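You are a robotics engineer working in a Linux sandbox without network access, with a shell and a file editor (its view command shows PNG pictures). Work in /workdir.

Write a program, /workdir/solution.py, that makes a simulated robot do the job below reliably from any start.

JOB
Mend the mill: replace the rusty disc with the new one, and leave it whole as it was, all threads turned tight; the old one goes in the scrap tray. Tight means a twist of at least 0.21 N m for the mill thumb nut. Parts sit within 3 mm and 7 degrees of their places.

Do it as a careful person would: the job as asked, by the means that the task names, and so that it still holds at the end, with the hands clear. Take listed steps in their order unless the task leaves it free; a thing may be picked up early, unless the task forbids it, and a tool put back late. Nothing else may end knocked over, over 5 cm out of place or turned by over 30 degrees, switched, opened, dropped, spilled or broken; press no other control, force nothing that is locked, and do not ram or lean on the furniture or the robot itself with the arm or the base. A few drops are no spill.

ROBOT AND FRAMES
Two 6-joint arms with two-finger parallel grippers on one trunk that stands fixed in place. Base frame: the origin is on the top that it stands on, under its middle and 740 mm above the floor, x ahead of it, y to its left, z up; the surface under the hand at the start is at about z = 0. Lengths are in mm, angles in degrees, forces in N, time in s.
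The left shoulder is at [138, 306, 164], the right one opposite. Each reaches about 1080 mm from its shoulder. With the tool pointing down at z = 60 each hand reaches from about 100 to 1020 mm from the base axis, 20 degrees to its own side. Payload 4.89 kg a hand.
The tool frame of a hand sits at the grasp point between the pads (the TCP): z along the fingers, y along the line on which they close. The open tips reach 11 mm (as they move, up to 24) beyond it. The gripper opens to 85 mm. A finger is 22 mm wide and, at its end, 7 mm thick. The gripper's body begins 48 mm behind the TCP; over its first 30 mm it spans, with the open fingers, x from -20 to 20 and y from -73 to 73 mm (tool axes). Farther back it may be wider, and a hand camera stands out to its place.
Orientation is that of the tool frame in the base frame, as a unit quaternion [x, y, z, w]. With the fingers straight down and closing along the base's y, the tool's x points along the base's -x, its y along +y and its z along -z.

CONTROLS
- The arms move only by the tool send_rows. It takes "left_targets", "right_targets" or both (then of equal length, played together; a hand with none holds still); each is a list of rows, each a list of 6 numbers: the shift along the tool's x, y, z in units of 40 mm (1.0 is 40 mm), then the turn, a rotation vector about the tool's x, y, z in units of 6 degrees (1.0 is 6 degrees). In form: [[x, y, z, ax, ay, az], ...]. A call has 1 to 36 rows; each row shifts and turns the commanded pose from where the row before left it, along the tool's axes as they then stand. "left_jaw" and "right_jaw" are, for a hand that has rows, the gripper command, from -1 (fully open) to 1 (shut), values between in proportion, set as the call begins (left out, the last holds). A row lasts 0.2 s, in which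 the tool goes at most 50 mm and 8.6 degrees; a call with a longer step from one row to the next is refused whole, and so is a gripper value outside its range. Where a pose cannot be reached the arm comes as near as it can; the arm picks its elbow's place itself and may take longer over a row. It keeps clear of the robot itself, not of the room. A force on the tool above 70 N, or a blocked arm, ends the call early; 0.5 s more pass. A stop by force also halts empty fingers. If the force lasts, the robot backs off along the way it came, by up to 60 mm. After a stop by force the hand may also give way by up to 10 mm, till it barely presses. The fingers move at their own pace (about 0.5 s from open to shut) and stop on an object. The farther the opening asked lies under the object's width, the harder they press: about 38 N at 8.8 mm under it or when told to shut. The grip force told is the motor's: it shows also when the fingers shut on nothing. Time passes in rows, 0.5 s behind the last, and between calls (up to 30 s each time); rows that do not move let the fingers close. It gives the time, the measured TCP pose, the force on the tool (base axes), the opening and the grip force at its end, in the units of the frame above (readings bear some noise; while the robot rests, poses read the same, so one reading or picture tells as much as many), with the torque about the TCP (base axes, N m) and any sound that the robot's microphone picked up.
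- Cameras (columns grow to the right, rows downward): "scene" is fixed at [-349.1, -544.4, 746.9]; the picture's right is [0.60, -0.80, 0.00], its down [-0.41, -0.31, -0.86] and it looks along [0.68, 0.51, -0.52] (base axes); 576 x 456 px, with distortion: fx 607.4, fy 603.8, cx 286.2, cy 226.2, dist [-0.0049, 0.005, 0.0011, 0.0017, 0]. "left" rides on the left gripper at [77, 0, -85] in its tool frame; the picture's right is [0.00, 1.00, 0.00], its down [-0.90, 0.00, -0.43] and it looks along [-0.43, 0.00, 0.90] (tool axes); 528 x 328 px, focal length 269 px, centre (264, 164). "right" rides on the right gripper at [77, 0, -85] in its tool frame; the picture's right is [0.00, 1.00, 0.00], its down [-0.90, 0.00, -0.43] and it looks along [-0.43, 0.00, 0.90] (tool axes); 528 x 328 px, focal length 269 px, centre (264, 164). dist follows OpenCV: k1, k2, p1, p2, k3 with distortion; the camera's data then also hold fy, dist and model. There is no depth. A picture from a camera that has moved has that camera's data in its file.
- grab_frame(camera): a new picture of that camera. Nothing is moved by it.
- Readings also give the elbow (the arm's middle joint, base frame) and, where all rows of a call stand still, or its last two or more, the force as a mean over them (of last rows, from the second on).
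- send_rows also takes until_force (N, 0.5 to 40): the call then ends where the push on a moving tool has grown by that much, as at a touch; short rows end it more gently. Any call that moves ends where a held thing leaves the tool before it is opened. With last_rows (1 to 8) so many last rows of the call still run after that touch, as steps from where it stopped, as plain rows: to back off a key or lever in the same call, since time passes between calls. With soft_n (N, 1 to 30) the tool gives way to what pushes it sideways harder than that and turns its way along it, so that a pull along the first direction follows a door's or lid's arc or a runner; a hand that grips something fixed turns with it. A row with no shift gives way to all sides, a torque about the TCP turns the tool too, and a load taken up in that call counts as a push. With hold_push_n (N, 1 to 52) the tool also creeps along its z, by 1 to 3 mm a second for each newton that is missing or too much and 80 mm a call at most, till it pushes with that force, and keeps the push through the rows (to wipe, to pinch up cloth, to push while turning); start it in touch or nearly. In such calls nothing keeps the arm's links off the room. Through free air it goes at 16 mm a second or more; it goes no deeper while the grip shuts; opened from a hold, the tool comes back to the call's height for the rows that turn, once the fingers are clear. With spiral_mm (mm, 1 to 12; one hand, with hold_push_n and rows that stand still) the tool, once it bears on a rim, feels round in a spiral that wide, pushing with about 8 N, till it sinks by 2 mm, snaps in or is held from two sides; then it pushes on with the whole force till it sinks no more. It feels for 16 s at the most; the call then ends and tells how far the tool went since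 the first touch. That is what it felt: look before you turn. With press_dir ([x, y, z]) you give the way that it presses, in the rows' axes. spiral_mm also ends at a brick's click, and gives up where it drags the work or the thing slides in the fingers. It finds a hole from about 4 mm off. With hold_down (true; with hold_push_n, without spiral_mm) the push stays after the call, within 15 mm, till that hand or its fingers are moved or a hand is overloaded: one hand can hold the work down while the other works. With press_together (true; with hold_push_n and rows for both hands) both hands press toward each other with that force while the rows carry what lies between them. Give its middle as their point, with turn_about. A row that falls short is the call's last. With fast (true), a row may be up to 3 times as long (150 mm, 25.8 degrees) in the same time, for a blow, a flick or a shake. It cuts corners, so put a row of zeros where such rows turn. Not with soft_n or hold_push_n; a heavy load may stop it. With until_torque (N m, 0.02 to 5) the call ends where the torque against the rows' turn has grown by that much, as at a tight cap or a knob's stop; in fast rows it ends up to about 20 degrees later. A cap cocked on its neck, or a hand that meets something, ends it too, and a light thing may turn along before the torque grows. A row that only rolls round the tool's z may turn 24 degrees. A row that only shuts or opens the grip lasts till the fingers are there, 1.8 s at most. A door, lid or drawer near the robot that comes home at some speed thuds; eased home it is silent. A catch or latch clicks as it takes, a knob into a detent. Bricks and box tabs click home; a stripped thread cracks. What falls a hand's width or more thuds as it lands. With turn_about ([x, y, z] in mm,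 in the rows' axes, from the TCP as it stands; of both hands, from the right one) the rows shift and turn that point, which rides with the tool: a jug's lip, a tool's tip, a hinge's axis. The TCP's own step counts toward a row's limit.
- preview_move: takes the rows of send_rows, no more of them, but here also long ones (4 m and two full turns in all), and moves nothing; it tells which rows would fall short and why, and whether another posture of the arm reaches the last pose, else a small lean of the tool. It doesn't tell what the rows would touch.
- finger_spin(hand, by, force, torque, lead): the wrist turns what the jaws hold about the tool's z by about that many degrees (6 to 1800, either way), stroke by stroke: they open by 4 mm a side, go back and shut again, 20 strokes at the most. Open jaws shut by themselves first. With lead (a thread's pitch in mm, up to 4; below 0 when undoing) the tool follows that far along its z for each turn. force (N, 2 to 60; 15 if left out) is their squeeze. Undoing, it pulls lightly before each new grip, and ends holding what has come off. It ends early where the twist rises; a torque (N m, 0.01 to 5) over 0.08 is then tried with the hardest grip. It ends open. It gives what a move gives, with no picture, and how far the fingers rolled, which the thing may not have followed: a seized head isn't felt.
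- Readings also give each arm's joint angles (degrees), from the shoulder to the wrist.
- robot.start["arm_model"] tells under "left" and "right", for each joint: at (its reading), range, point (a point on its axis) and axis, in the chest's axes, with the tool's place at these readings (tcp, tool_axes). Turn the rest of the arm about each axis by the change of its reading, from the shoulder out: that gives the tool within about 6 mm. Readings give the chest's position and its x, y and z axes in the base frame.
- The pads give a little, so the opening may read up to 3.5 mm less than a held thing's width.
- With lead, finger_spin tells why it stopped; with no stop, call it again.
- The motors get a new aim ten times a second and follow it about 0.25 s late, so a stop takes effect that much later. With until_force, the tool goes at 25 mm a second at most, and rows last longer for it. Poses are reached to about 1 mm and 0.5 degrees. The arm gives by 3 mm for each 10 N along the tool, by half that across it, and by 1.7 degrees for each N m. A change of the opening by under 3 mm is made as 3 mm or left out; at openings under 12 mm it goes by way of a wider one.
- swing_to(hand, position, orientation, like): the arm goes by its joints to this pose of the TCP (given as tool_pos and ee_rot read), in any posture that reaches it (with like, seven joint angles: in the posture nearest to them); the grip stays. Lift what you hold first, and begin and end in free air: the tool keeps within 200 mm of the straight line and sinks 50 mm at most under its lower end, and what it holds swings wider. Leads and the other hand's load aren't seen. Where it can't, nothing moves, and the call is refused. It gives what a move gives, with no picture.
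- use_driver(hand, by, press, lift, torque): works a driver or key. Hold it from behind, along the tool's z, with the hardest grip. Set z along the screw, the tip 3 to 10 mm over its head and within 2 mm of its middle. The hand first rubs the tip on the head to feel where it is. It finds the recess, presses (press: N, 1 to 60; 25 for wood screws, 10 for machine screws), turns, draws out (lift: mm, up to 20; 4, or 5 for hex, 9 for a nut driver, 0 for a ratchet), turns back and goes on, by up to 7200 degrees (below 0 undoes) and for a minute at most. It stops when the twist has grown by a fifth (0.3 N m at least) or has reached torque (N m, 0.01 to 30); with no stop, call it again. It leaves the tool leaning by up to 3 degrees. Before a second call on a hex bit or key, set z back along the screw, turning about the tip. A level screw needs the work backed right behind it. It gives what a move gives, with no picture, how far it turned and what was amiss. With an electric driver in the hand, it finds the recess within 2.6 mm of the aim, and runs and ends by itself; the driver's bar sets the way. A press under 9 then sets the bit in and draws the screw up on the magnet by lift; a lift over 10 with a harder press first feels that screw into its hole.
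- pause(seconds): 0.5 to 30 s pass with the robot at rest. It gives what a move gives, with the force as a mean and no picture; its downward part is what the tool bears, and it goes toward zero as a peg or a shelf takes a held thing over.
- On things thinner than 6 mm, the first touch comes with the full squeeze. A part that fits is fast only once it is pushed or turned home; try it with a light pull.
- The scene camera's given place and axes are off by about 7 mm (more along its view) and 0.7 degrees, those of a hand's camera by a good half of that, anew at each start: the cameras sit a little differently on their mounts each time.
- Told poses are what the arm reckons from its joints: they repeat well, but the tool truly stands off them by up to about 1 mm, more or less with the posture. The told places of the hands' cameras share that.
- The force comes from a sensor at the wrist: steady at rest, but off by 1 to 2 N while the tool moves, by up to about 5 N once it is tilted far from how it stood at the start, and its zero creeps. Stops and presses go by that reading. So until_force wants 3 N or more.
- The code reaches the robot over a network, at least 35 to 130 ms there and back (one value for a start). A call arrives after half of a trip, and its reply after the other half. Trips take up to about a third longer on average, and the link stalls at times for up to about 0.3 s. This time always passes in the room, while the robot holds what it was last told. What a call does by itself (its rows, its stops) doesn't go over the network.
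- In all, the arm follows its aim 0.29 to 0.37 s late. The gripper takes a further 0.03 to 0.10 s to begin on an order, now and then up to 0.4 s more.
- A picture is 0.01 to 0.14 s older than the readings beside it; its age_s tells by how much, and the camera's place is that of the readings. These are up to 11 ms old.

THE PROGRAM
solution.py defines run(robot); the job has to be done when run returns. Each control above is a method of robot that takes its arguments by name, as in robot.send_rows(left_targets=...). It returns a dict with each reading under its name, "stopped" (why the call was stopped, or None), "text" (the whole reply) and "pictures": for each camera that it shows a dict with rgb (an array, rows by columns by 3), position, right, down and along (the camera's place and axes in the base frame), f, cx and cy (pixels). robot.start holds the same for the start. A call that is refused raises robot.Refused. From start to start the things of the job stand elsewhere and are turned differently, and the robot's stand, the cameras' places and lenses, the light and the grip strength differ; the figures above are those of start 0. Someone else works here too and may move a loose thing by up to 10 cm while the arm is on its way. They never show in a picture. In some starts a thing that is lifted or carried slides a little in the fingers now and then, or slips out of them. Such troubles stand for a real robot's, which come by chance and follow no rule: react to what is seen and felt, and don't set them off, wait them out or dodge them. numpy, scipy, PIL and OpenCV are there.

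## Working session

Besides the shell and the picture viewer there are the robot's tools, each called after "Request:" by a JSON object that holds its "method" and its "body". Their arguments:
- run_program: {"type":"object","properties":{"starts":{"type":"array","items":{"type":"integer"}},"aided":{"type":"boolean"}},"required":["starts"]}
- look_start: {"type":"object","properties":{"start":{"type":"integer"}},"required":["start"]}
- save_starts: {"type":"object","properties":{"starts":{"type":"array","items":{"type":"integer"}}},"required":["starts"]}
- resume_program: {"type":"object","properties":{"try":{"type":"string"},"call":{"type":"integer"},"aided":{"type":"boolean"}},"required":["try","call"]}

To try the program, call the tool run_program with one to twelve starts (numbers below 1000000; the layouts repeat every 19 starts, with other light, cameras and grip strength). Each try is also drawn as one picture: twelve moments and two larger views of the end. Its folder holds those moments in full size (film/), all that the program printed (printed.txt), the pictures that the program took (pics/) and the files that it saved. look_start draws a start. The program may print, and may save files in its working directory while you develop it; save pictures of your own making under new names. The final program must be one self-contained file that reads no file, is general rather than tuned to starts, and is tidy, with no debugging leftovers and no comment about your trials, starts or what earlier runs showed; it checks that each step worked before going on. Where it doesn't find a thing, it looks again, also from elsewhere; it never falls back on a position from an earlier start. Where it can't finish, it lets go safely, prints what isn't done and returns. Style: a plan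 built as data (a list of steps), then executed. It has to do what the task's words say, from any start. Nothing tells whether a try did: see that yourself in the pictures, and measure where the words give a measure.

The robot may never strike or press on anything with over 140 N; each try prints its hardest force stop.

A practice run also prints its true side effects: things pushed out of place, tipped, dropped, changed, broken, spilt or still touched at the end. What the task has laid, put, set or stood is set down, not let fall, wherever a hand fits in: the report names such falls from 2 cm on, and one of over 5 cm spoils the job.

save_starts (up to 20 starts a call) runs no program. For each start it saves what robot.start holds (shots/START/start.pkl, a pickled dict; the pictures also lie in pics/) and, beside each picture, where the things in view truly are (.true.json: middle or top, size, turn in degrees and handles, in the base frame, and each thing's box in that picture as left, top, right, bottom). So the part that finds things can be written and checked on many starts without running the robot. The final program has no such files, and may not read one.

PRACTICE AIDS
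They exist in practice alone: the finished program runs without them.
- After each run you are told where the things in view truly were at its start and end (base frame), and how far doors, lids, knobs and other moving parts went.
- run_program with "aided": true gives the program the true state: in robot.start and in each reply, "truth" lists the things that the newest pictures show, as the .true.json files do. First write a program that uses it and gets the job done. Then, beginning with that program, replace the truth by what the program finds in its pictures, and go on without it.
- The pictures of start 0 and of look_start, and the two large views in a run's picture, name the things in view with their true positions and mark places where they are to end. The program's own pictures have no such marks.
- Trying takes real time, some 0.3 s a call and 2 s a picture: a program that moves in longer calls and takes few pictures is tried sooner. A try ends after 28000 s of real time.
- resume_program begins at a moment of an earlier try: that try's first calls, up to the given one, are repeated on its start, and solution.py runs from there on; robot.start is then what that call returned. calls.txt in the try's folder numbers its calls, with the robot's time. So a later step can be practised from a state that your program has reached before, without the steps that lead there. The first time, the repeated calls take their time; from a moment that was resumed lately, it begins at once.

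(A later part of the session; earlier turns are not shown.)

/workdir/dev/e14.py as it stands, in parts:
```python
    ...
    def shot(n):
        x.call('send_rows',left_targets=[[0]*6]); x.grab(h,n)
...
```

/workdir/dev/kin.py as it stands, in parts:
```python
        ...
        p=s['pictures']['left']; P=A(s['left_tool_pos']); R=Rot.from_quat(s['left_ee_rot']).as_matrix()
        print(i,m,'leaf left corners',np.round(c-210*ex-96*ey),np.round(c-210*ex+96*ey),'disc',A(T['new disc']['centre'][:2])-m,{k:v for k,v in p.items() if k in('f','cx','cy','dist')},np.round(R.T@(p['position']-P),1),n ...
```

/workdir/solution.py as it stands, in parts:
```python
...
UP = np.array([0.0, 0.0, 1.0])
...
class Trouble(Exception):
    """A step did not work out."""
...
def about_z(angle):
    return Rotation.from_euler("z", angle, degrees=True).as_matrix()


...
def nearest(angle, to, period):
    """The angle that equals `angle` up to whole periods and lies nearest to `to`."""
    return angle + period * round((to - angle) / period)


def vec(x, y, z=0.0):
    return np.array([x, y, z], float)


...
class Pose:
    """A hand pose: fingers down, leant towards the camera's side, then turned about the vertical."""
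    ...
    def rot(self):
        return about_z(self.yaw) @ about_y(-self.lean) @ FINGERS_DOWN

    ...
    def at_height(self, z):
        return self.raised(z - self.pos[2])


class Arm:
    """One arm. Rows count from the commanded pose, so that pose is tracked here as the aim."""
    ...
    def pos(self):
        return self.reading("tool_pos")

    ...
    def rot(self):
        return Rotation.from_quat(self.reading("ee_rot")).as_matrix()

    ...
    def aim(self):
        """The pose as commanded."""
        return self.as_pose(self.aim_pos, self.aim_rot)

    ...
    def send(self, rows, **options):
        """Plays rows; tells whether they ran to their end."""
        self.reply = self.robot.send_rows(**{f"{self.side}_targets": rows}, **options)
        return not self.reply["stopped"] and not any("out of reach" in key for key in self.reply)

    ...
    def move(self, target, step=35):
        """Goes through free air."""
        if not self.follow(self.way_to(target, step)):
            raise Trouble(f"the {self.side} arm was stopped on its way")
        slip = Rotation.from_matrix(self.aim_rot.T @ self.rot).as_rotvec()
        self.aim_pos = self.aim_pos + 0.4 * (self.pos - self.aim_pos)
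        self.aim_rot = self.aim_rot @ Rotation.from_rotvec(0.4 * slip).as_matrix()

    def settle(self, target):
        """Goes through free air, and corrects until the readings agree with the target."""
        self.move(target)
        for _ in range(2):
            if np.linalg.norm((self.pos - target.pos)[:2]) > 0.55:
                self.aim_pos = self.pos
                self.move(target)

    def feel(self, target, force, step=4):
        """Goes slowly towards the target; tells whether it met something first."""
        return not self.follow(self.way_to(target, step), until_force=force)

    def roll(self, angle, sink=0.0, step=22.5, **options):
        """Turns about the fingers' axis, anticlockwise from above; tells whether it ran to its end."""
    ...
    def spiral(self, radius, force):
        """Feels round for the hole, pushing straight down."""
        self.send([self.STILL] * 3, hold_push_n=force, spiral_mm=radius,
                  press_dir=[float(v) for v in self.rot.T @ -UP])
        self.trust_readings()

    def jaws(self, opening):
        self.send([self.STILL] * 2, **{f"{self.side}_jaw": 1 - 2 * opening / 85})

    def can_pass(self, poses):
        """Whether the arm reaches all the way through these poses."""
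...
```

View /workdir/v/a.png

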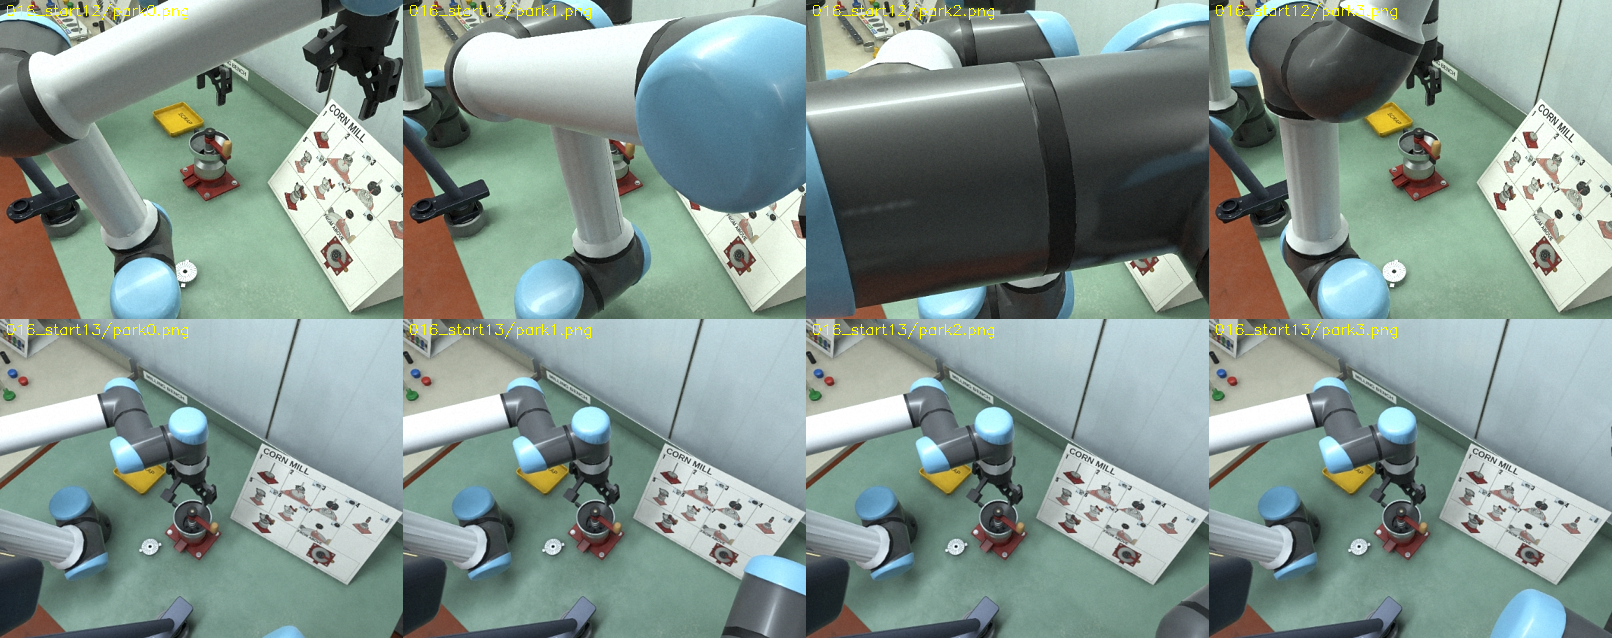

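```bash
cd /workdir && df -h . | tail -1 && cat > src/b_see.py <<'E'


# ---------------------------------------------------------------- seeing

@dataclass(frozen=True)
class Place:
    """Where a part is: the middle of its underside, and its turn about the vertical."""
    pos: np.ndarray
    turn: float = 0.0

    def raised(self, by):
        return replace(self, pos=self.pos + by * UP)


class Picture:
    """A picture of the hand camera, with its colours measured against the green bench."""

    def __init__(self, shot):
        self.position = np.array(shot["position"], float)
        self.axes = np.column_stack([shot["right"], shot["down"], shot["along"]])
        self.focal, self.centre = shot["f"], np.array([shot["cx"], shot["cy"]], float)
        logs = np.log(cv2.GaussianBlur(shot["rgb"].astype(np.float32), (0, 0), 0.8) + 12)
        colour = np.dstack([logs[..., 0] - logs[..., 1], logs[..., 2] - logs[..., 1], logs[..., 1]])
        greenish = (colour[..., 0] + colour[..., 1] < -0.25) & (colour[..., 1] > -0.3) & (colour[..., 0] < -0.1)
        self.colour = colour - np.median(colour[greenish], axis=0)
        self.bench = (np.hypot(self.colour[..., 0], self.colour[..., 1]) < 0.075)

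    def project(self, points):
        local = (points - self.position) @ self.axes
        return local[..., :2] / np.maximum(local[..., 2:], 1.0) * self.focal + self.centre


class Bench:
    """The map of what has been seen to be bare bench, less the spots given to parts."""
    CELL = 10

    def __init__(self):
        self.cells = np.stack(np.meshgrid(np.arange(-100, 1000, self.CELL), np.arange(-700, 900, self.CELL),
                                          [0.0], indexing="ij"), axis=-1)[:, :, 0]
        self.bare = np.zeros(self.cells.shape[:2], bool)
        self.taken = np.zeros_like(self.bare)

    def add(self, picture):
        pixels = picture.project(self.cells).astype(np.float32)
        self.bare |= cv2.remap(picture.bench.astype(np.uint8), pixels, None, cv2.INTER_NEAREST) > 0

    def room(self, points):
        """How far these points are from anything that is not bare bench."""
        free = cv2.morphologyEx(self.bare.astype(np.uint8), cv2.MORPH_CLOSE, np.ones((2, 2))) & ~self.taken
        free = cv2.copyMakeBorder(free[1:-1, 1:-1], 1, 1, 1, 1, cv2.BORDER_CONSTANT, value=0)
        distance = cv2.distanceTransform(free, cv2.DIST_L2, 5) * self.CELL
        index = np.round((points - self.cells[0, 0])[..., :2] / self.CELL).astype(int)
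        return distance[index[..., 0].clip(0, len(free) - 1), index[..., 1].clip(0, free.shape[1] - 1)]

    def reserve(self, needs, turn, near, allowed):
        """The allowed spot nearest to a point that has the room a part needs: circles (y, radius) along its y."""
        circles = [(about_z(turn) @ vec(0, y), radius) for y, radius in needs]
        fits = allowed(self.cells)
        for offset, radius in circles:
            fits &= self.room(self.cells + offset) >= radius
        if not fits.any():
            raise Trouble("there is no free spot on the bench")
        spots = self.cells[fits]
        spot = spots[np.linalg.norm(spots - near, axis=1).argmin()]
        for offset, radius in circles:
            self.taken |= np.linalg.norm(self.cells - spot - offset, axis=2) < radius - 15
        return spot
E
cat > src/c_parts.py <<'E'


# ---------------------------------------------------------------- the parts

@dataclass(frozen=True)
class Grip:
    """How a part is held: the hand's pose in the part's frame."""
    offset: np.ndarray
    yaw: float
    lean: float = 0.0

    def pose(self, place):
        return Pose(place.pos + about_z(place.turn) @ self.offset, place.turn + self.yaw, self.lean)

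    def place(self, pose):
        turn = pose.yaw - self.yaw
        return Place(pose.pos - about_z(turn) @ self.offset, turn)


def rim_grip(yaw, lean):
    """The fingertips on a disc's rim, just above its underside."""
    slant = math.radians(abs(lean))
    return Grip(about_z(yaw) @ vec(-0.15 * lean, 0, 2 + 19.7 * math.cos(slant) + 11 * math.sin(slant)), yaw, lean)


@dataclass(frozen=True, eq=False)
class Part:
    name: str
    seat: float       # height of its underside on the mill
    height: float
    period: float     # it is alike after this turn
    key: float        # how far it stays up when it is turned wrongly
    width: float      # between the fingers
    opening: float    # of the fingers on the way to it
    grip: Grip
    needs: tuple      # room on the bench for it and the hand: circles (y, radius)


PAST_SPINDLE = rim_grip(-90, 33)
DISC_ROOM = ((0, 60), (60, 65), (115, 55))
NUT = Part("thumb nut", 162, 18, 45, 0, 29.5, 55, Grip(vec(0, 0, 26), 67.5), ((0, 50),))
CRANK = Part("crank", 144, 52, 360, 9, 28.8, 55, Grip(vec(0, 0, 27), 90), ((0, 50), (-70, 40)))
HOPPER = Part("hopper", 39, 100, 180, 0, 8, 35, Grip(vec(0, 69.5, 100), 90), ((0, 90), (70, 50), (-50, 50)))
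AUGER = Part("auger", 78, 75, 60, 9, 29.9, 60, Grip(vec(0, 0, 67.5), -90), ((0, 60),))
RUNNER = Part("runner", 62, 25, 60, 0, 56, 72, PAST_SPINDLE, DISC_ROOM)
OLD_DISC = Part("rusty disc", 46, 16, 180, 10, 56, 72, PAST_SPINDLE, DISC_ROOM)
NEW_DISC = Part("new disc", 46, 16, 180, 10, 56, 72, PAST_SPINDLE, DISC_ROOM)
TRAY = Part("scrap tray", 0, 25, 180, 0, 0, 0, None, ())

SPINDLE_TOP = 178
CARRY_HEIGHT = 200    # of a carried part's underside
TRAVEL_HEIGHT = 260   # of the empty hand
TRAY_FLOOR = 4
PITCH = 1.25
TIGHT = 0.33          # N m
STROKE = 270
LEFT_BASE = vec(60, 420)
E
cat > src/d_job.py <<'E'


# ---------------------------------------------------------------- the work

class Mender:
    def __init__(self, robot):
        self.robot = robot
        self.arm = Arm(robot, "left")
        self.bench = Bench()
        self.mill = None      # the foot of the spindle
        self.places = {}      # where each part was last seen or put
        self.spots = {}       # each part's own spot on the bench
        self.held = None      # the part in the fingers
        self.grip = None      # how it lies there

    # -- looking

    def look(self):
        self.arm.send([Arm.STILL])
        return Picture(self.robot.grab_frame(camera="left")["pictures"]["left"])

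    def seat(self, part):
        return self.mill.raised(part.seat)

    def survey(self):
        for y in (250, -150):
            self.travel(Pose(vec(330, y, 430), 0, -15))
            self.bench.add(self.look())
        self.find_mill()
        for shift in (vec(0, -100, 430), vec(170, 150, 430), vec(170, 380, 430)):
            self.travel(Pose(self.mill.pos + shift, 0, -10))
            self.bench.add(self.look())
        for part in (HOPPER, RUNNER, NEW_DISC, CRANK, AUGER, NUT):
            self.spots[part] = self.reserve(part)

    def reserve(self, part):
        def allowed(cells):
            ahead, aside = np.moveaxis((cells - self.mill.pos) @ about_z(self.mill.turn), -1, 0)[:2]
            return (ahead < 300) & (aside > 90) & (np.linalg.norm(cells - LEFT_BASE, axis=-1) > 340)
        near = self.mill.pos + vec(200, 400) if part is HOPPER else self.mill.pos
        return Place(self.bench.reserve(part.needs, self.mill.turn, near, allowed), self.mill.turn)

    def find(self, part):
        """Looks for a loose part from high up, then from close by."""
        place = self.places[part]
        self.travel(Pose(place.pos + (part.height + 200) * UP, self.arm.aim.yaw))
        place = self.see(part)
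        return place

    # -- moving

    def travel(self, target):
        """Up, across and down to the target."""
        arm = self.arm
        height = CARRY_HEIGHT + self.grip.offset[2] if self.held else TRAVEL_HEIGHT
        if np.linalg.norm((target.pos - arm.aim.pos)[:2]) > 30 or abs(target.yaw - arm.aim.yaw) > 20:
            if arm.aim.pos[2] < height - 3:
                arm.move(arm.aim.at_height(height))
            if target.pos[2] < height - 3:
                arm.move(target.at_height(height))
        arm.settle(target)

    def underside(self):
        return self.grip.place(self.arm.pose).pos[2]

    def take(self, part, place, grip):
        """Comes down over the part and shuts the fingers on it."""
        arm = self.arm
        pose = grip.pose(place)
        on_mill = place.pos[2] > 20
        self.travel(pose.at_height(max(SPINDLE_TOP if on_mill else 0, place.pos[2] + part.height) + 35))
        arm.jaws(part.opening)
        self.look()
        if arm.feel(pose, 6):
            raise Trouble(f"the fingers met something on the way to the {part.name}")
        arm.settle(pose)
        arm.jaws(0)
        if abs(arm.width - part.width) > 3:
            raise Trouble(f"the fingers did not get the {part.name}")
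        self.held, self.grip = part, grip
        self.look()

    def lift(self):
        arm = self.arm
        if self.underside() > 20 and arm.feel(arm.aim.raised(SPINDLE_TOP + 12 - self.underside()), 30, step=5):
            raise Trouble(f"the {self.held.name} does not come off")
        arm.move(arm.aim.at_height(CARRY_HEIGHT + self.grip.offset[2]))
        self.look()

    def let_go(self):
        arm, part = self.arm, self.held
        arm.move(arm.aim.at_height(arm.pos[2] + 0.6))
        self.places[part] = self.grip.place(arm.pose)
        arm.jaws(part.opening)
        self.held = None
        arm.move(arm.aim.raised(max(SPINDLE_TOP if self.places[part].pos[2] > 20 else 0, self.places[part].pos[2] + part.height) + 45 - arm.pos[2]))
        self.look()

    def set_down(self, place):
        pose = self.grip.pose(place)
        self.travel(pose.raised(35))
        self.look()
        if not self.arm.feel(pose.raised(-6), 5, step=3) or abs(self.underside() - place.pos[2]) > 4:
            raise Trouble(f"the {self.held.name} did not come to rest")
        self.let_go()

    def thread_on(self, depth):
        """Lowers the held part over the spindle until its underside is down at that height."""
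        arm, part = self.arm, self.held
        place = replace(self.mill.raised(depth), turn=self.mill.turn)
        self.travel(self.grip.pose(place).raised(SPINDLE_TOP + 10 - depth))
        self.look()
        twists = iter((6, -6, 12, -12, 18, -18, 24, -24, 30))
        for _ in range(12):
            arm.feel(self.grip.pose(place).raised(-4), 6)
            gap = self.underside() - depth
            self.note(f"gap {gap:.1f}")
            if gap < 2:
                return
            if gap > part.key + 2:
                arm.spiral(5, 8)
                place = replace(place, pos=vec(*self.grip.place(arm.pose).pos[:2], depth))
            else:
                place = replace(place, turn=self.mill.turn + next(twists, 0))
                arm.move(arm.aim.raised(3))
                arm.move(self.grip.pose(place).at_height(arm.aim.pos[2]))
        raise Trouble(f"the {part.name} does not go home")

    def fetch(self, part):
        place = self.find(part)
        place = replace(place, turn=nearest(place.turn, self.mill.turn, part.period))
        self.travel(Pose(place.pos + (part.height + 65) * UP, part.grip.pose(place).yaw))
        place = self.see(part)
        place = replace(place, turn=nearest(place.turn, self.mill.turn, part.period))
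        self.take(part, place, part.grip)
        self.lift()

    # -- the steps

    def clear_right_arm(self):
        arm = Arm(self.robot, "right")
        arm.move(arm.aim.at_height(480))
        arm.move(Pose(vec(480, -480, 480), -10))
        arm.move(Pose(vec(330, -800, 480), -55))
        arm.move(Pose(vec(60, -880, 480), -90))

    def stroke_top(self):
        """The highest yaw on the nut's flats that the wrist reaches."""
        return nearest(self.mill.turn + 22.5, self.arm.middle_yaw + 143, 45)

    def unscrew(self):
        arm = self.arm
        self.travel(Pose(self.mill.pos + TRAVEL_HEIGHT * UP, arm.aim.yaw))
        grip = replace(NUT.grip, yaw=self.stroke_top() - STROKE - self.mill.turn)
        place = self.seat(NUT)
        self.take(NUT, place, grip)
        for stroke in range(12):
            rise = PITCH * STROKE / 360
            if not arm.roll(STROKE, -rise):
                raise Trouble("the nut does not turn")
            place = place.raised(rise)
            if stroke >= 5 and not arm.feel(arm.aim.raised(6), 7, step=2):
                break
            arm.move(arm.aim.at_height(grip.pose(place).pos[2]))
            arm.jaws(42)
            arm.roll(-STROKE)
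            arm.settle(grip.pose(place))
            arm.jaws(0)
        else:
            raise Trouble("the nut does not come off its thread")
        self.grip = replace(grip, yaw=grip.yaw + STROKE)
        self.lift()
        self.set_down(self.spots[NUT])

    def take_off(self, part):
        self.take(part, self.seat(part), part.grip)
        self.lift()
        self.set_down(self.spots[part])

    def scrap(self):
        tray = self.find(TRAY)
        self.take(OLD_DISC, self.seat(OLD_DISC), OLD_DISC.grip)
        self.lift()
        self.set_down(Place(vec(*tray.pos[:2], TRAY_FLOOR), self.mill.turn))

    def reachable_grip(self, place):
        """A grip on a lying disc that the arm can get to, with the most room round the hand."""
        def cramp(grip):
            pose = grip.pose(place)
            hand = pose.pos + np.array([[95, 0, -85], [0, 73, -55], [0, -73, -55], [0, 0, -200]]) @ pose.rot.T
            return abs(grip.lean) - (self.bench.room(hand) + 0.3 * hand[:, 2]).clip(0, 80).min() + 0.1 * abs(grip.yaw - nearest(grip.yaw, 0, 180) or 0)
        grips = [rim_grip(nearest(side + skew, self.arm.middle_yaw - place.turn, 360), lean)
                 for side in (90, -90) for skew in (0, 40, -40) for lean in (0, 20, -20)]
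        for grip in sorted(grips, key=cramp):
            pose = grip.pose(place)
            if self.arm.can_pass([pose.at_height(TRAVEL_HEIGHT), pose]):
                return grip
        raise Trouble("the disc is out of reach")

    def lay_ready(self):
        arm = self.arm
        self.travel(Pose(self.mill.pos + 330 * UP, 0, -15))
        place = self.see(NEW_DISC)
        grip = self.reachable_grip(place)
        self.note(f"grip {grip} {grip.pose(place)}")
        pose = grip.pose(place)
        self.travel(pose.raised(60))
        again = self.see(NEW_DISC)
        place = replace(again, turn=nearest(again.turn, place.turn, 180))
        self.take(NEW_DISC, place, grip)
        self.lift()
        spot = self.spots[NEW_DISC]
        spot = replace(spot, turn=nearest(spot.turn, -grip.yaw - 20, 180))
        arm.move(replace(arm.aim, pos=vec(*self.mill.pos[:2], TRAVEL_HEIGHT)))
        self.set_down(spot)

    def put_on(self, part):
        self.fetch(part)
        self.thread_on(part.seat)
        self.let_go()

    def screw_on(self):
        arm = self.arm
        self.fetch(NUT)
        self.thread_on(NUT.seat + 6 * PITCH)
        turned = 0
        place = self.grip.place(arm.pose)
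        top = self.stroke_top()
        for stroke in range(12):
            angle = 45 * math.floor((arm.aim.yaw - (top - STROKE) + 5) / 45)
            done = arm.roll(-angle, PITCH * angle / 360, step=9, until_torque=0.12)
            self.note(f"stroke {stroke} {done} twist {arm.twist} z {self.underside():.1f}")
            if not done:
                break
            place = place.raised(-PITCH * angle / 360)
            arm.jaws(42)
            arm.roll(STROKE)
            arm.settle(Pose(vec(*self.mill.pos[:2], max(place.pos[2], NUT.seat) + 26), top))
            arm.jaws(0)
        else:
            raise Trouble("the nut does not draw tight")
        for _ in range(20):
            arm.send([Arm.STILL] * 2)
            self.note(f"twist {arm.twist}")
            if arm.twist > TIGHT:
                break
            arm.roll(-4, step=2)
        else:
            raise Trouble("the nut does not draw tight")
        self.let_go()
        self.travel(Pose(self.mill.pos + 320 * UP))
        self.look()


PLAN = [
    ("clear the right arm away", Mender.clear_right_arm),
    ("find the mill and free spots", Mender.survey),
    ("take off the thumb nut", Mender.unscrew),
    ("take off the crank", Mender.take_off, CRANK),
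    ("take off the hopper", Mender.take_off, HOPPER),
    ("take off the auger", Mender.take_off, AUGER),
    ("take off the runner", Mender.take_off, RUNNER),
    ("put the rusty disc in the scrap tray", Mender.scrap),
    ("lay the new disc ready", Mender.lay_ready),
    ("put on the new disc", Mender.put_on, NEW_DISC),
    ("put on the runner", Mender.put_on, RUNNER),
    ("put on the auger", Mender.put_on, AUGER),
    ("put on the hopper", Mender.put_on, HOPPER),
    ("put on the crank", Mender.put_on, CRANK),
    ("screw the thumb nut tight", Mender.screw_on),
]


def run(robot):
    mender = Mender(robot)
    for number, (title, step, *arguments) in enumerate(PLAN):
        try:
            mender.note("STEP " + title)
            step(mender, *arguments)
        except (Trouble, robot.Refused) as trouble:
            print(f"Stopped: {trouble}. Not done: " + "; ".join(left[0] for left in PLAN[number:number+1]))
            mender.look()
            return
E
cat > dev/log.py <<'E'


# ---- development only
import pickle, sys
NAMES = {'thumb nut':'mill thumb nut','crank':'mill crank','hopper':'corn hopper','auger':'feed auger','runner':'mill runner','rusty disc':'rusty disc','new disc':'new disc','scrap tray':'scrap tray'}
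class Tap:
    def __init__(s, robot):
        s.r = robot; s.start = robot.start; s.Refused = robot.Refused; s.n = 0; s.k = 0; s.f = open('log.txt','w',buffering=1); s.truth = {}; s.seen = {}; s.m = None; s.last = robot.start
        s.keep(robot.start)
    def keep(s, r):
        s.seen = {t['name']: t for t in r.get('truth') or []}; s.truth.update(s.seen)
    def __getattr__(s, name):
        def call(**k):
            who = [f.f_code.co_name for f in (sys._getframe(i) for i in range(1, 5))]
            s.n += 1
            r = getattr(s.r, name)(**k)
            if name == 'grab_frame':
                s.keep(r); s.k += 1; p = dict(r['pictures'][k['camera']]); m = s.m
                p['rgb'] = cv2.imencode('.png', p['rgb'][:, :, ::-1])[1].tobytes()
                held = getattr(m.held, 'name', None)
                pickle.dump(dict(pic=p, truth=r.get('truth'), pos=m.arm.pos, rot=m.arm.rot, width=m.arm.width, held=held, who=who, step=getattr(s, 'step_', ''), call=s.n,
                                 grip=m.grip and (m.grip.offset, m.grip.yaw, m.grip.lean), mount=getattr(getattr(m,'eye',None),'mount',None)), open('p%03d.pkl' % s.k, 'wb'))
                o = ''
                if held and NAMES[held] in s.seen:
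                    t = true_place(held, s.seen); e = m.grip.place(m.arm.pose)
                    o = 'HELD %s off(tool-level) %s turn %.1f tilt %s' % (held, np.round(about_z(-m.arm.pose.yaw) @ (t.pos - e.pos), 1), nearest(t.turn - e.turn, 0, m.held.period), s.seen[NAMES[held]]['tilt'])
                print(s.n, 'PIC p%03d' % s.k, who[1:3], o, file=s.f)
            elif name != 'preview_move':
                h = 'right' if 'right_targets' in k else 'left'; R = Rotation.from_quat(r[h+'_ee_rot']).as_matrix(); s.last = r
                ex = {a: b for a, b in r.items() if not a.startswith(('left_', 'right_', 'chest', 'pictures', 'truth', 'text', 'arm_model', 't', 'stopped')) and 'allow' not in a}
                print(s.n, 't%.0f' % r['t'], '<'.join(who[1:]), r[h+'_tool_pos'], 'yaw %.1f tilt %.1f' % (math.degrees(math.atan2(-R[0,1], R[1,1])), math.degrees(math.acos(min(1, -R[2,2])))), 'F', r[h+'_contact_force'], 'T', r[h+'_torque'][2], 'w', r[h+'_width'], (r['stopped'] or '')[:160], ex or '', file=s.f)
            else: print(s.n, 'preview', r['text'][:120].replace('\n',' '), file=s.f)
            return r
        return call
    step_ = ''
def true_place(name, truth):
    t = truth[NAMES[name]]; turn = t['yaw'] + 90; p = vec(*t['centre'][:2], t['foot_top_z'][0])
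    if name == 'crank': p = p + about_z(turn) @ vec(0, 39.75)
    return Place(p, turn)
def note(self, text):
    if text.startswith('STEP'): self.robot.step_ = text[5:]
    print('   #', text, file=self.robot.f)
Mender.note = note
_init = Mender.__init__
def init(self, robot): _init(self, robot); robot.m = self
Mender.__init__ = init
_run = run
def run(robot): _run(Tap(robot))
E
cat > dev/aid.py <<'E'
def _see(self, part):
    self.look(); p = true_place(part.name, self.robot.truth)
    old = self.places.get(part)
    self.note('SEE %s %s %.1f %s %s' % (part.name, p.pos, p.turn, 'in view' if NAMES[part.name] in self.robot.seen else 'NOT IN VIEW', 'MOVED' if old and np.linalg.norm((old.pos-p.pos)[:2]) > 4 else ''))
    self.places[part] = p
    return p
Mender.see = _see
def _find_mill(self):
    self.mill = Place(true_place('hopper', self.robot.truth).pos * [1, 1, 0])
    self.places[TRAY] = true_place('scrap tray', self.robot.truth)
    if 'new disc' in self.robot.truth: self.places[NEW_DISC] = true_place('new disc', self.robot.truth)
    for p in [Pose(self.mill.pos+vec(0,0,300),0),Pose(self.mill.pos+vec(0,0,225),90),Pose(self.mill.pos+vec(0,0,225),-90),Pose(self.mill.pos+vec(30,0,280),0,-20)]:
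        self.travel(p); self.bench.add(self.look())
Mender.find_mill = _find_mill
E
cat src/*.py dev/log.py dev/aid.py > solution.py; python3 -c "import solution"
```

```text
/dev/vda        252G  1.6G   80G   2% /
```

Request:
{"method": "run_program", "body": {"starts": [0,12], "aided": true}}

```text
start 0: the program ran to its end; ended at 836 s after 574 calls; force stops 0; side effects: none; picture: runs/017_start0/film.png
truly, at the start (base frame, mm): new disc middle [207.0, -25.0, 8.0], turned -167.0 degrees; feed auger middle [320.0, 90.0, 115.0], turned -90.0 degrees; corn hopper middle [320.0, 90.0, 89.0], turned -90.0 degrees; mill crank middle [320.0, 50.0, 170.0], turned -90.0 degrees; mill thumb nut middle [320.0, 90.0, 171.0], turned -90.0 degrees; scrap top [380.0, 390.0, 4.0], turned -90.0 degrees; corn mill leaflet middle [507.0, -264.0, 133.0], turned -102.0 degrees; scrap tray middle [380.0, 390.0, 13.0], turned -90.0 degrees
truly, at the end (base frame, mm): new disc middle [321.0, 90.0, 54.0], turned 90.0 degrees; mill runner middle [320.0, 90.0, 74.0], turned -90.0 degrees; feed auger middle [320.0, 90.0, 115.0], turned -90.0 degrees; corn hopper middle [320.0, 90.0, 89.0], turned -90.0 degrees; mill crank middle [320.0, 51.0, 170.0], turned -90.0 degrees; mill thumb nut middle [320.0, 90.0, 171.0], turned 152.0 degrees; rusty disc middle [379.0, 390.0, 12.0], turned -90.0 degrees; scrap top [380.0, 390.0, 4.0], turned -90.0 degrees; scrap tray middle [380.0, 390.0, 13.0], turned -90.0 degrees

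start 12: the program ran to its end; ended at 897 s after 565 calls; force stops 0; side effects: none; picture: runs/017_start12/film.png
truly, at the start (base frame, mm): new disc middle [196.0, -306.0, 8.0], turned -128.0 degrees; mill runner middle [420.0, -60.0, 74.0], turned -90.0 degrees; feed auger middle [420.0, -60.0, 115.0], turned -90.0 degrees; corn hopper middle [420.0, -60.0, 89.0], turned -90.0 degrees; mill crank middle [420.0, -100.0, 170.0], turned -90.0 degrees; mill thumb nut middle [420.0, -60.0, 171.0], turned -90.0 degrees; scrap top [480.0, 240.0, 4.0], turned -90.0 degrees; corn mill leaflet middle [596.0, -395.0, 133.0], turned -104.0 degrees; scrap tray middle [480.0, 240.0, 13.0], turned -90.0 degrees
truly, at the end (base frame, mm): new disc middle [420.0, -60.0, 54.0], turned -89.0 degrees; mill runner middle [420.0, -60.0, 74.0], turned -90.0 degrees; feed auger middle [420.0, -60.0, 115.0], turned -91.0 degrees; corn hopper middle [420.0, -59.0, 89.0], turned -90.0 degrees; mill crank middle [420.0, -99.0, 170.0], turned -91.0 degrees; mill thumb nut middle [420.0, -60.0, 171.0], turned 150.0 degrees; rusty disc middle [480.0, 240.0, 12.0], turned -90.0 degrees; scrap top [480.0, 240.0, 4.0], turned -90.0 degrees; scrap tray middle [480.0, 240.0, 13.0], turned -90.0 degrees; corn mill leaflet middle [596.0, -395.0, 133.0], turned -104.0 degrees
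```

```bash
cd /workdir; grep -E '#|HELD' runs/017_start12/log.txt | cut -c1-200; sed -n '40,75p' runs/017_start12/log.txt | cut -c1-200
```

```text
   # STEP clear the right arm away
   # STEP find the mill and free spots
   # STEP take off the thumb nut
56 PIC p011 ['look', 'take'] HELD thumb nut off(tool-level) [-0.4  0.3  0.1] turn 0.2 tilt 0
113 PIC p012 ['look', 'lift'] HELD thumb nut off(tool-level) [-0.1 -0.2 -0.2] turn 0.1 tilt 0
117 PIC p013 ['look', 'set_down'] HELD thumb nut off(tool-level) [ 0.3 -0.3 -0.9] turn 0.1 tilt 0
   # STEP take off the crank
134 PIC p016 ['look', 'take'] HELD crank off(tool-level) [-0.3  0.2 -0.4] turn -0.2 tilt 0
138 PIC p017 ['look', 'lift'] HELD crank off(tool-level) [ 0.3 -0.  -0.3] turn -0.2 tilt 0
142 PIC p018 ['look', 'set_down'] HELD crank off(tool-level) [-0.   0.   0.3] turn -0.2 tilt 0
   # STEP take off the hopper
160 PIC p021 ['look', 'take'] HELD hopper off(tool-level) [0.3 0.6 0.2] turn -0.2 tilt 0
164 PIC p022 ['look', 'lift'] HELD hopper off(tool-level) [ 0.2  0.4 -0.6] turn -0.2 tilt 0
169 PIC p023 ['look', 'set_down'] HELD hopper off(tool-level) [-0.1  0.1 -0.1] turn 0.0 tilt 0
   # STEP take off the auger
187 PIC p026 ['look', 'take'] HELD auger off(tool-level) [ 0.3  0.3 -0.3] turn -0.2 tilt 0
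191 PIC p027 ['look', 'lift'] HELD auger off(tool-level) [-0.1  0.2 -0.7] turn -0.2 tilt 0
197 PIC p028 ['look', 'set_down'] HELD auger off(tool-level) [ 0.4 -0.1 -0.5] turn -0.7 tilt 1
   # STEP take off the runner
215 PIC p031 ['look', 'take'] HELD runner off(tool-level) [-0.1 -0.4 -0.4] turn 0.2 tilt 0
219 PIC p032 ['look', 'lift'] HELD runner off(tool-level) [-0.5 -0.2 -0.3] turn 0.2 tilt 0
223 PIC p033 ['look', 'set_down'] HELD runner off(tool-level) [-0.3  0.4 -0.9] turn -0.2 tilt 0
   # STEP put the rusty disc in the scrap tray
   # SEE scrap tray [480. 240.   0.] 0.0 in view 
248 PIC p037 ['look', 'take'] HELD rusty disc off(tool-level) [-0.2 -0.3  0.3] turn -0.1 tilt 0
252 PIC p038 ['look', 'lift'] HELD rusty disc off(tool-level) [ 0.1 -0.4 -0.1] turn -0.2 tilt 0
257 PIC p039 ['look', 'set_down'] HELD rusty disc off(tool-level) [-0.3  0.4  0.3] turn 0.3 tilt 0
   # STEP lay the new disc ready
   # SEE new disc [ 196. -306.    0.] -38.0 in view 
   # grip Grip(offset=array([ 0. ,  0. , 21.7]), yaw=-50, lean=0) Pose(pos=array([ 196. , -306. ,   21.7]), yaw=-88.0, lean=0)
   # SEE new disc [ 196. -306.    0.] -38.0 in view 
285 PIC p044 ['look', 'take'] HELD new disc off(tool-level) [0.  0.  0.4] turn -0.9 tilt 0
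288 PIC p045 ['look', 'lift'] HELD new disc off(tool-level) [ 0.9 -0.1 -0.8] turn -5.9 tilt 0
294 PIC p046 ['look', 'set_down'] HELD new disc off(tool-level) [ 0.4  0.3 -0.6] turn -5.9 tilt 0
   # STEP put on the new disc
   # SEE new disc [601.  39.   0.] -6.0 in view 
   # SEE new disc [601.  39.   0.] -6.0 in view 
319 PIC p051 ['look', 'take'] HELD new disc off(tool-level) [ 0.3  0.4 -0.4] turn 0.2 tilt 0
322 PIC p052 ['look', 'lift'] HELD new disc off(tool-level) [ 0.  -0.3  0.2] turn 1.2 tilt 0
327 PIC p053 ['look', 'thread_on'] HELD new disc off(tool-level) [0.5 0.  0. ] turn 1.1 tilt 0
   # gap 115.3
   # gap 0.3
   # STEP put on the runner
   # SEE runner [310.  39.   0.] 0.0 in view 
   # SEE runner [310.  39.   0.] 0.0 in view 
358 PIC p058 ['look', 'take'] HELD runner off(tool-level) [ 0.2 -0.  -0.3] turn -0.2 tilt 0
361 PIC p059 ['look', 'lift'] HELD runner off(tool-level) [-0.1 -0.3 -0.1] turn -0.3 tilt 0
365 PIC p060 ['look', 'thread_on'] HELD runner off(tool-level) [-0.9 -0.3 -0.5] turn -0.0 tilt 0
   # gap 0.2
   # STEP put on the auger
   # SEE auger [500.  69.   0.] 0.0 in view 
   # SEE auger [500.  69.   0.] 0.0 in view 
387 PIC p065 ['look', 'take'] HELD auger off(tool-level) [-0.8  0.1  0.3] turn -0.2 tilt 0
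390 PIC p066 ['look', 'lift'] HELD auger off(tool-level) [-0.1 -0.4  0.2] turn -0.2 tilt 0
394 PIC p067 ['look', 'thread_on'] HELD auger off(tool-level) [0.2 0.1 0.1] turn -0.8 tilt 0
   # gap -0.5
   # STEP put on the hopper
   # SEE hopper [640. 340.   0.] 0.0 in view 
   # SEE hopper [640. 340.   0.] 0.0 in view 
422 PIC p072 ['look', 'take'] HELD hopper off(tool-level) [0.5 0.  0.3] turn 0.1 tilt 0
425 PIC p073 ['look', 'lift'] HELD hopper off(tool-level) [ 1.5  0.1 -1.1] turn 0.2 tilt 0
429 PIC p074 ['look', 'thread_on'] HELD hopper off(tool-level) [ 1.4 -0.4 -0.2] turn 0.2 tilt 0
   # gap -0.2
   # STEP put on the crank
   # SEE crank [420.   129.75   0.  ] 0.0 in view 
   # SEE crank [420.   129.75   0.  ] 0.0 in view 
454 PIC p079 ['look', 'take'] HELD crank off(tool-level) [-0.4  0.1  0.5] turn -0.2 tilt 0
457 PIC p080 ['look', 'lift'] HELD crank off(tool-level) [-0.8 -0.2  0.7] turn -0.2 tilt 0
461 PIC p081 ['look', 'thread_on'] HELD crank off(tool-level) [-0.4 -0.5  0.5] turn -0.2 tilt 0
   # gap -1.0
   # STEP screw the thumb nut tight
   # SEE thumb nut [220.  39.   0.] 270.0 in view 
   # SEE thumb nut [220.  39.   0.] 270.0 in view 
489 PIC p086 ['look', 'take'] HELD thumb nut off(tool-level) [ 0.2 -0.  -0.4] turn -0.1 tilt 1
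492 PIC p087 ['look', 'lift'] HELD thumb nut off(tool-level) [ 0.2  0.1 -0.2] turn -0.1 tilt 0
496 PIC p088 ['look', 'thread_on'] HELD thumb nut off(tool-level) [ 0.4 -0.2 -0.1] turn -0.1 tilt 0
   # gap -0.2
   # stroke 0 True twist 0.04 z 168.6
   # stroke 1 True twist 0.05 z 167.3
   # stroke 2 True twist 0.01 z 167.5
   # stroke 3 True twist -0.01 z 167.7
   # stroke 4 True twist 0.0 z 166.4
   # stroke 5 True twist 0.03 z 166.7
   # stroke 6 True twist 0.0 z 164.9
   # stroke 7 True twist 0.02 z 164.3
   # stroke 8 False twist -0.13 z 164.6
   # twist -0.07
   # twist 0.09
   # twist 0.13
   # twist 0.15
   # twist 0.23
   # twist 0.22
   # twist 0.27
   # twist 0.28
   # twist 0.41
38 t56 send<look<survey [590.3, 89.6, 430.6] yaw 0.1 tilt 10.1 F [0.4, 0.0, -0.8] T 0.01 w 85.0  
39 PIC p008 ['look', 'survey'] 
40 t58 send<follow<move [590.6, 320.3, 430.3] yaw 0.0 tilt 9.8 F [0.3, -0.3, -0.1] T -0.01 w 85.0  
41 t59 send<follow<move [590.7, 320.0, 430.4] yaw 0.0 tilt 9.9 F [0.6, -0.3, 0.2] T -0.01 w 85.0  
42 t60 send<follow<move [589.6, 319.7, 429.4] yaw 0.0 tilt 9.9 F [0.2, -1.1, 0.4] T -0.03 w 85.0  
43 t61 send<look<survey [589.6, 319.7, 429.4] yaw 0.0 tilt 9.9 F [0.4, -1.0, 0.2] T -0.02 w 85.0  
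44 PIC p009 ['look', 'survey'] 
   # STEP take off the thumb nut
45 t65 send<follow<move [419.0, -59.1, 258.9] yaw 0.1 tilt 0.4 F [0.7, -0.3, 0.0] T 0.0 w 85.0  
46 t66 send<follow<move [419.9, -60.2, 260.1] yaw 0.1 tilt 0.3 F [0.5, -0.6, -0.1] T -0.01 w 85.0  
47 t72 send<follow<move [419.6, -60.1, 260.1] yaw -157.7 tilt 0.1 F [-0.1, 0.3, 0.3] T 0.0 w 85.0  
48 t73 send<follow<move [420.0, -60.3, 215.5] yaw -157.7 tilt 0.1 F [0.1, -0.1, 0.3] T 0.0 w 85.0  
49 t74 send<jaws<take [419.9, -60.3, 215.2] yaw -157.7 tilt 0.1 F [-0.2, 0.2, 0.4] T 0.0 w 55.3  
50 t75 send<look<take [419.9, -60.3, 215.2] yaw -157.7 tilt 0.1 F [0.0, -0.1, 0.2] T 0.0 w 55.3  
51 PIC p010 ['look', 'take'] 
52 t78 send<follow<feel [419.6, -60.1, 187.5] yaw -157.7 tilt 0.1 F [0.1, 0.2, 0.3] T 0.0 w 55.3  
53 t79 send<follow<move [419.6, -60.1, 187.7] yaw -157.7 tilt 0.1 F [0.1, 0.6, 0.5] T 0.01 w 55.3  
54 t80 send<jaws<take [419.5, -59.9, 187.9] yaw -157.7 tilt 0.2 F [-0.1, 0.6, 1.1] T -0.01 w 28.7  
55 t81 send<look<take [419.5, -59.9, 187.9] yaw -157.7 tilt 0.2 F [1.6, -1.2, -0.1] T -0.01 w 28.7  
56 PIC p011 ['look', 'take'] HELD thumb nut off(tool-level) [-0.4  0.3  0.1] turn 0.2 tilt 0
57 t85 send<roll<unscrew [419.7, -59.7, 189.0] yaw 112.4 tilt 0.1 F [0.1, -0.6, 0.6] T -0.03 w 28.7  
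58 t86 send<follow<move [419.7, -59.7, 189.0] yaw 112.6 tilt 0.1 F [-0.2, 0.0, 0.9] T 0.0 w 28.7  
59 t87 send<jaws<unscrew [419.7, -59.7, 189.0] yaw 112.6 tilt 0.1 F [-0.1, 0.4, 0.3] T 0.0 w 41.6  
60 t91 send<roll<unscrew [419.8, -59.9, 189.3] yaw -157.6 tilt 0.2 F [0.7, -0.4, -0.3] T -0.01 w 41.6  
61 t92 send<follow<move [419.8, -59.9, 189.3] yaw -157.6 tilt 0.2 F [0.8, -0.4, -0.3] T -0.01 w 41.6  
62 t93 send<jaws<unscrew [420.1, -59.9, 189.4] yaw -157.6 tilt 0.2 F [1.2, 0.4, 0.1] T -0.01 w 28.7  
63 t96 send<roll<unscrew [420.1, -60.2, 190.3] yaw 112.3 tilt 0.2 F [0.3, 0.8, 0.8] T -0.03 w 28.7  
64 t98 send<follow<move [420.1, -60.2, 190.3] yaw 112.4 tilt 0.1 F [1.2, 0.8, 0.6] T -0.01 w 28.7  
65 t99 send<jaws<unscrew [420.1, -60.2, 190.3] yaw 112.4 tilt 0.1 F [0.2, 0.8, 0.6] T 0.01 w 42.0  
66 t102 send<roll<unscrew [420.1, -60.0, 190.5] yaw -157.5 tilt 0.1 F [-0.3, -0.2, -0.4] T 0.0 w 42.0  
67 t103 send<follow<move [420.1, -60.0, 190.5] yaw -157.4 tilt 0.1 F [-0.1, 0.2, -0.7] T 0.0 w 42.0  
68 t105 send<jaws<unscrew [420.0, -59.9, 190.6] yaw -157.4 tilt 0.1 F [-0.3, 1.0, -0.4] T 0.0 w 28.7  
69 t108 send<roll<unscrew [420.2, -59.8, 191.7] yaw 112.2 tilt 0.2 F [0.0, -0.2, 0.5] T -0.04 w 28.7  
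70 t109 send<follow<move [420.2, -59.8, 191.7] yaw 112.3 tilt 0.2 F [0.0, 0.0, 0.3] T -0.02 w 28.7  
71 t110 send<jaws<unscrew [420.1, -59.8, 191.6] yaw 112.3 tilt 0.2 F [0.3, -0.1, 0.1] T -0.01 w 42.0  
72 t114 send<roll<unscrew [420.5, -60.2, 191.3] yaw -157.5 tilt 0.2 F [0.4, -0.1, -0.8] T 0.01 w 42.0  
```

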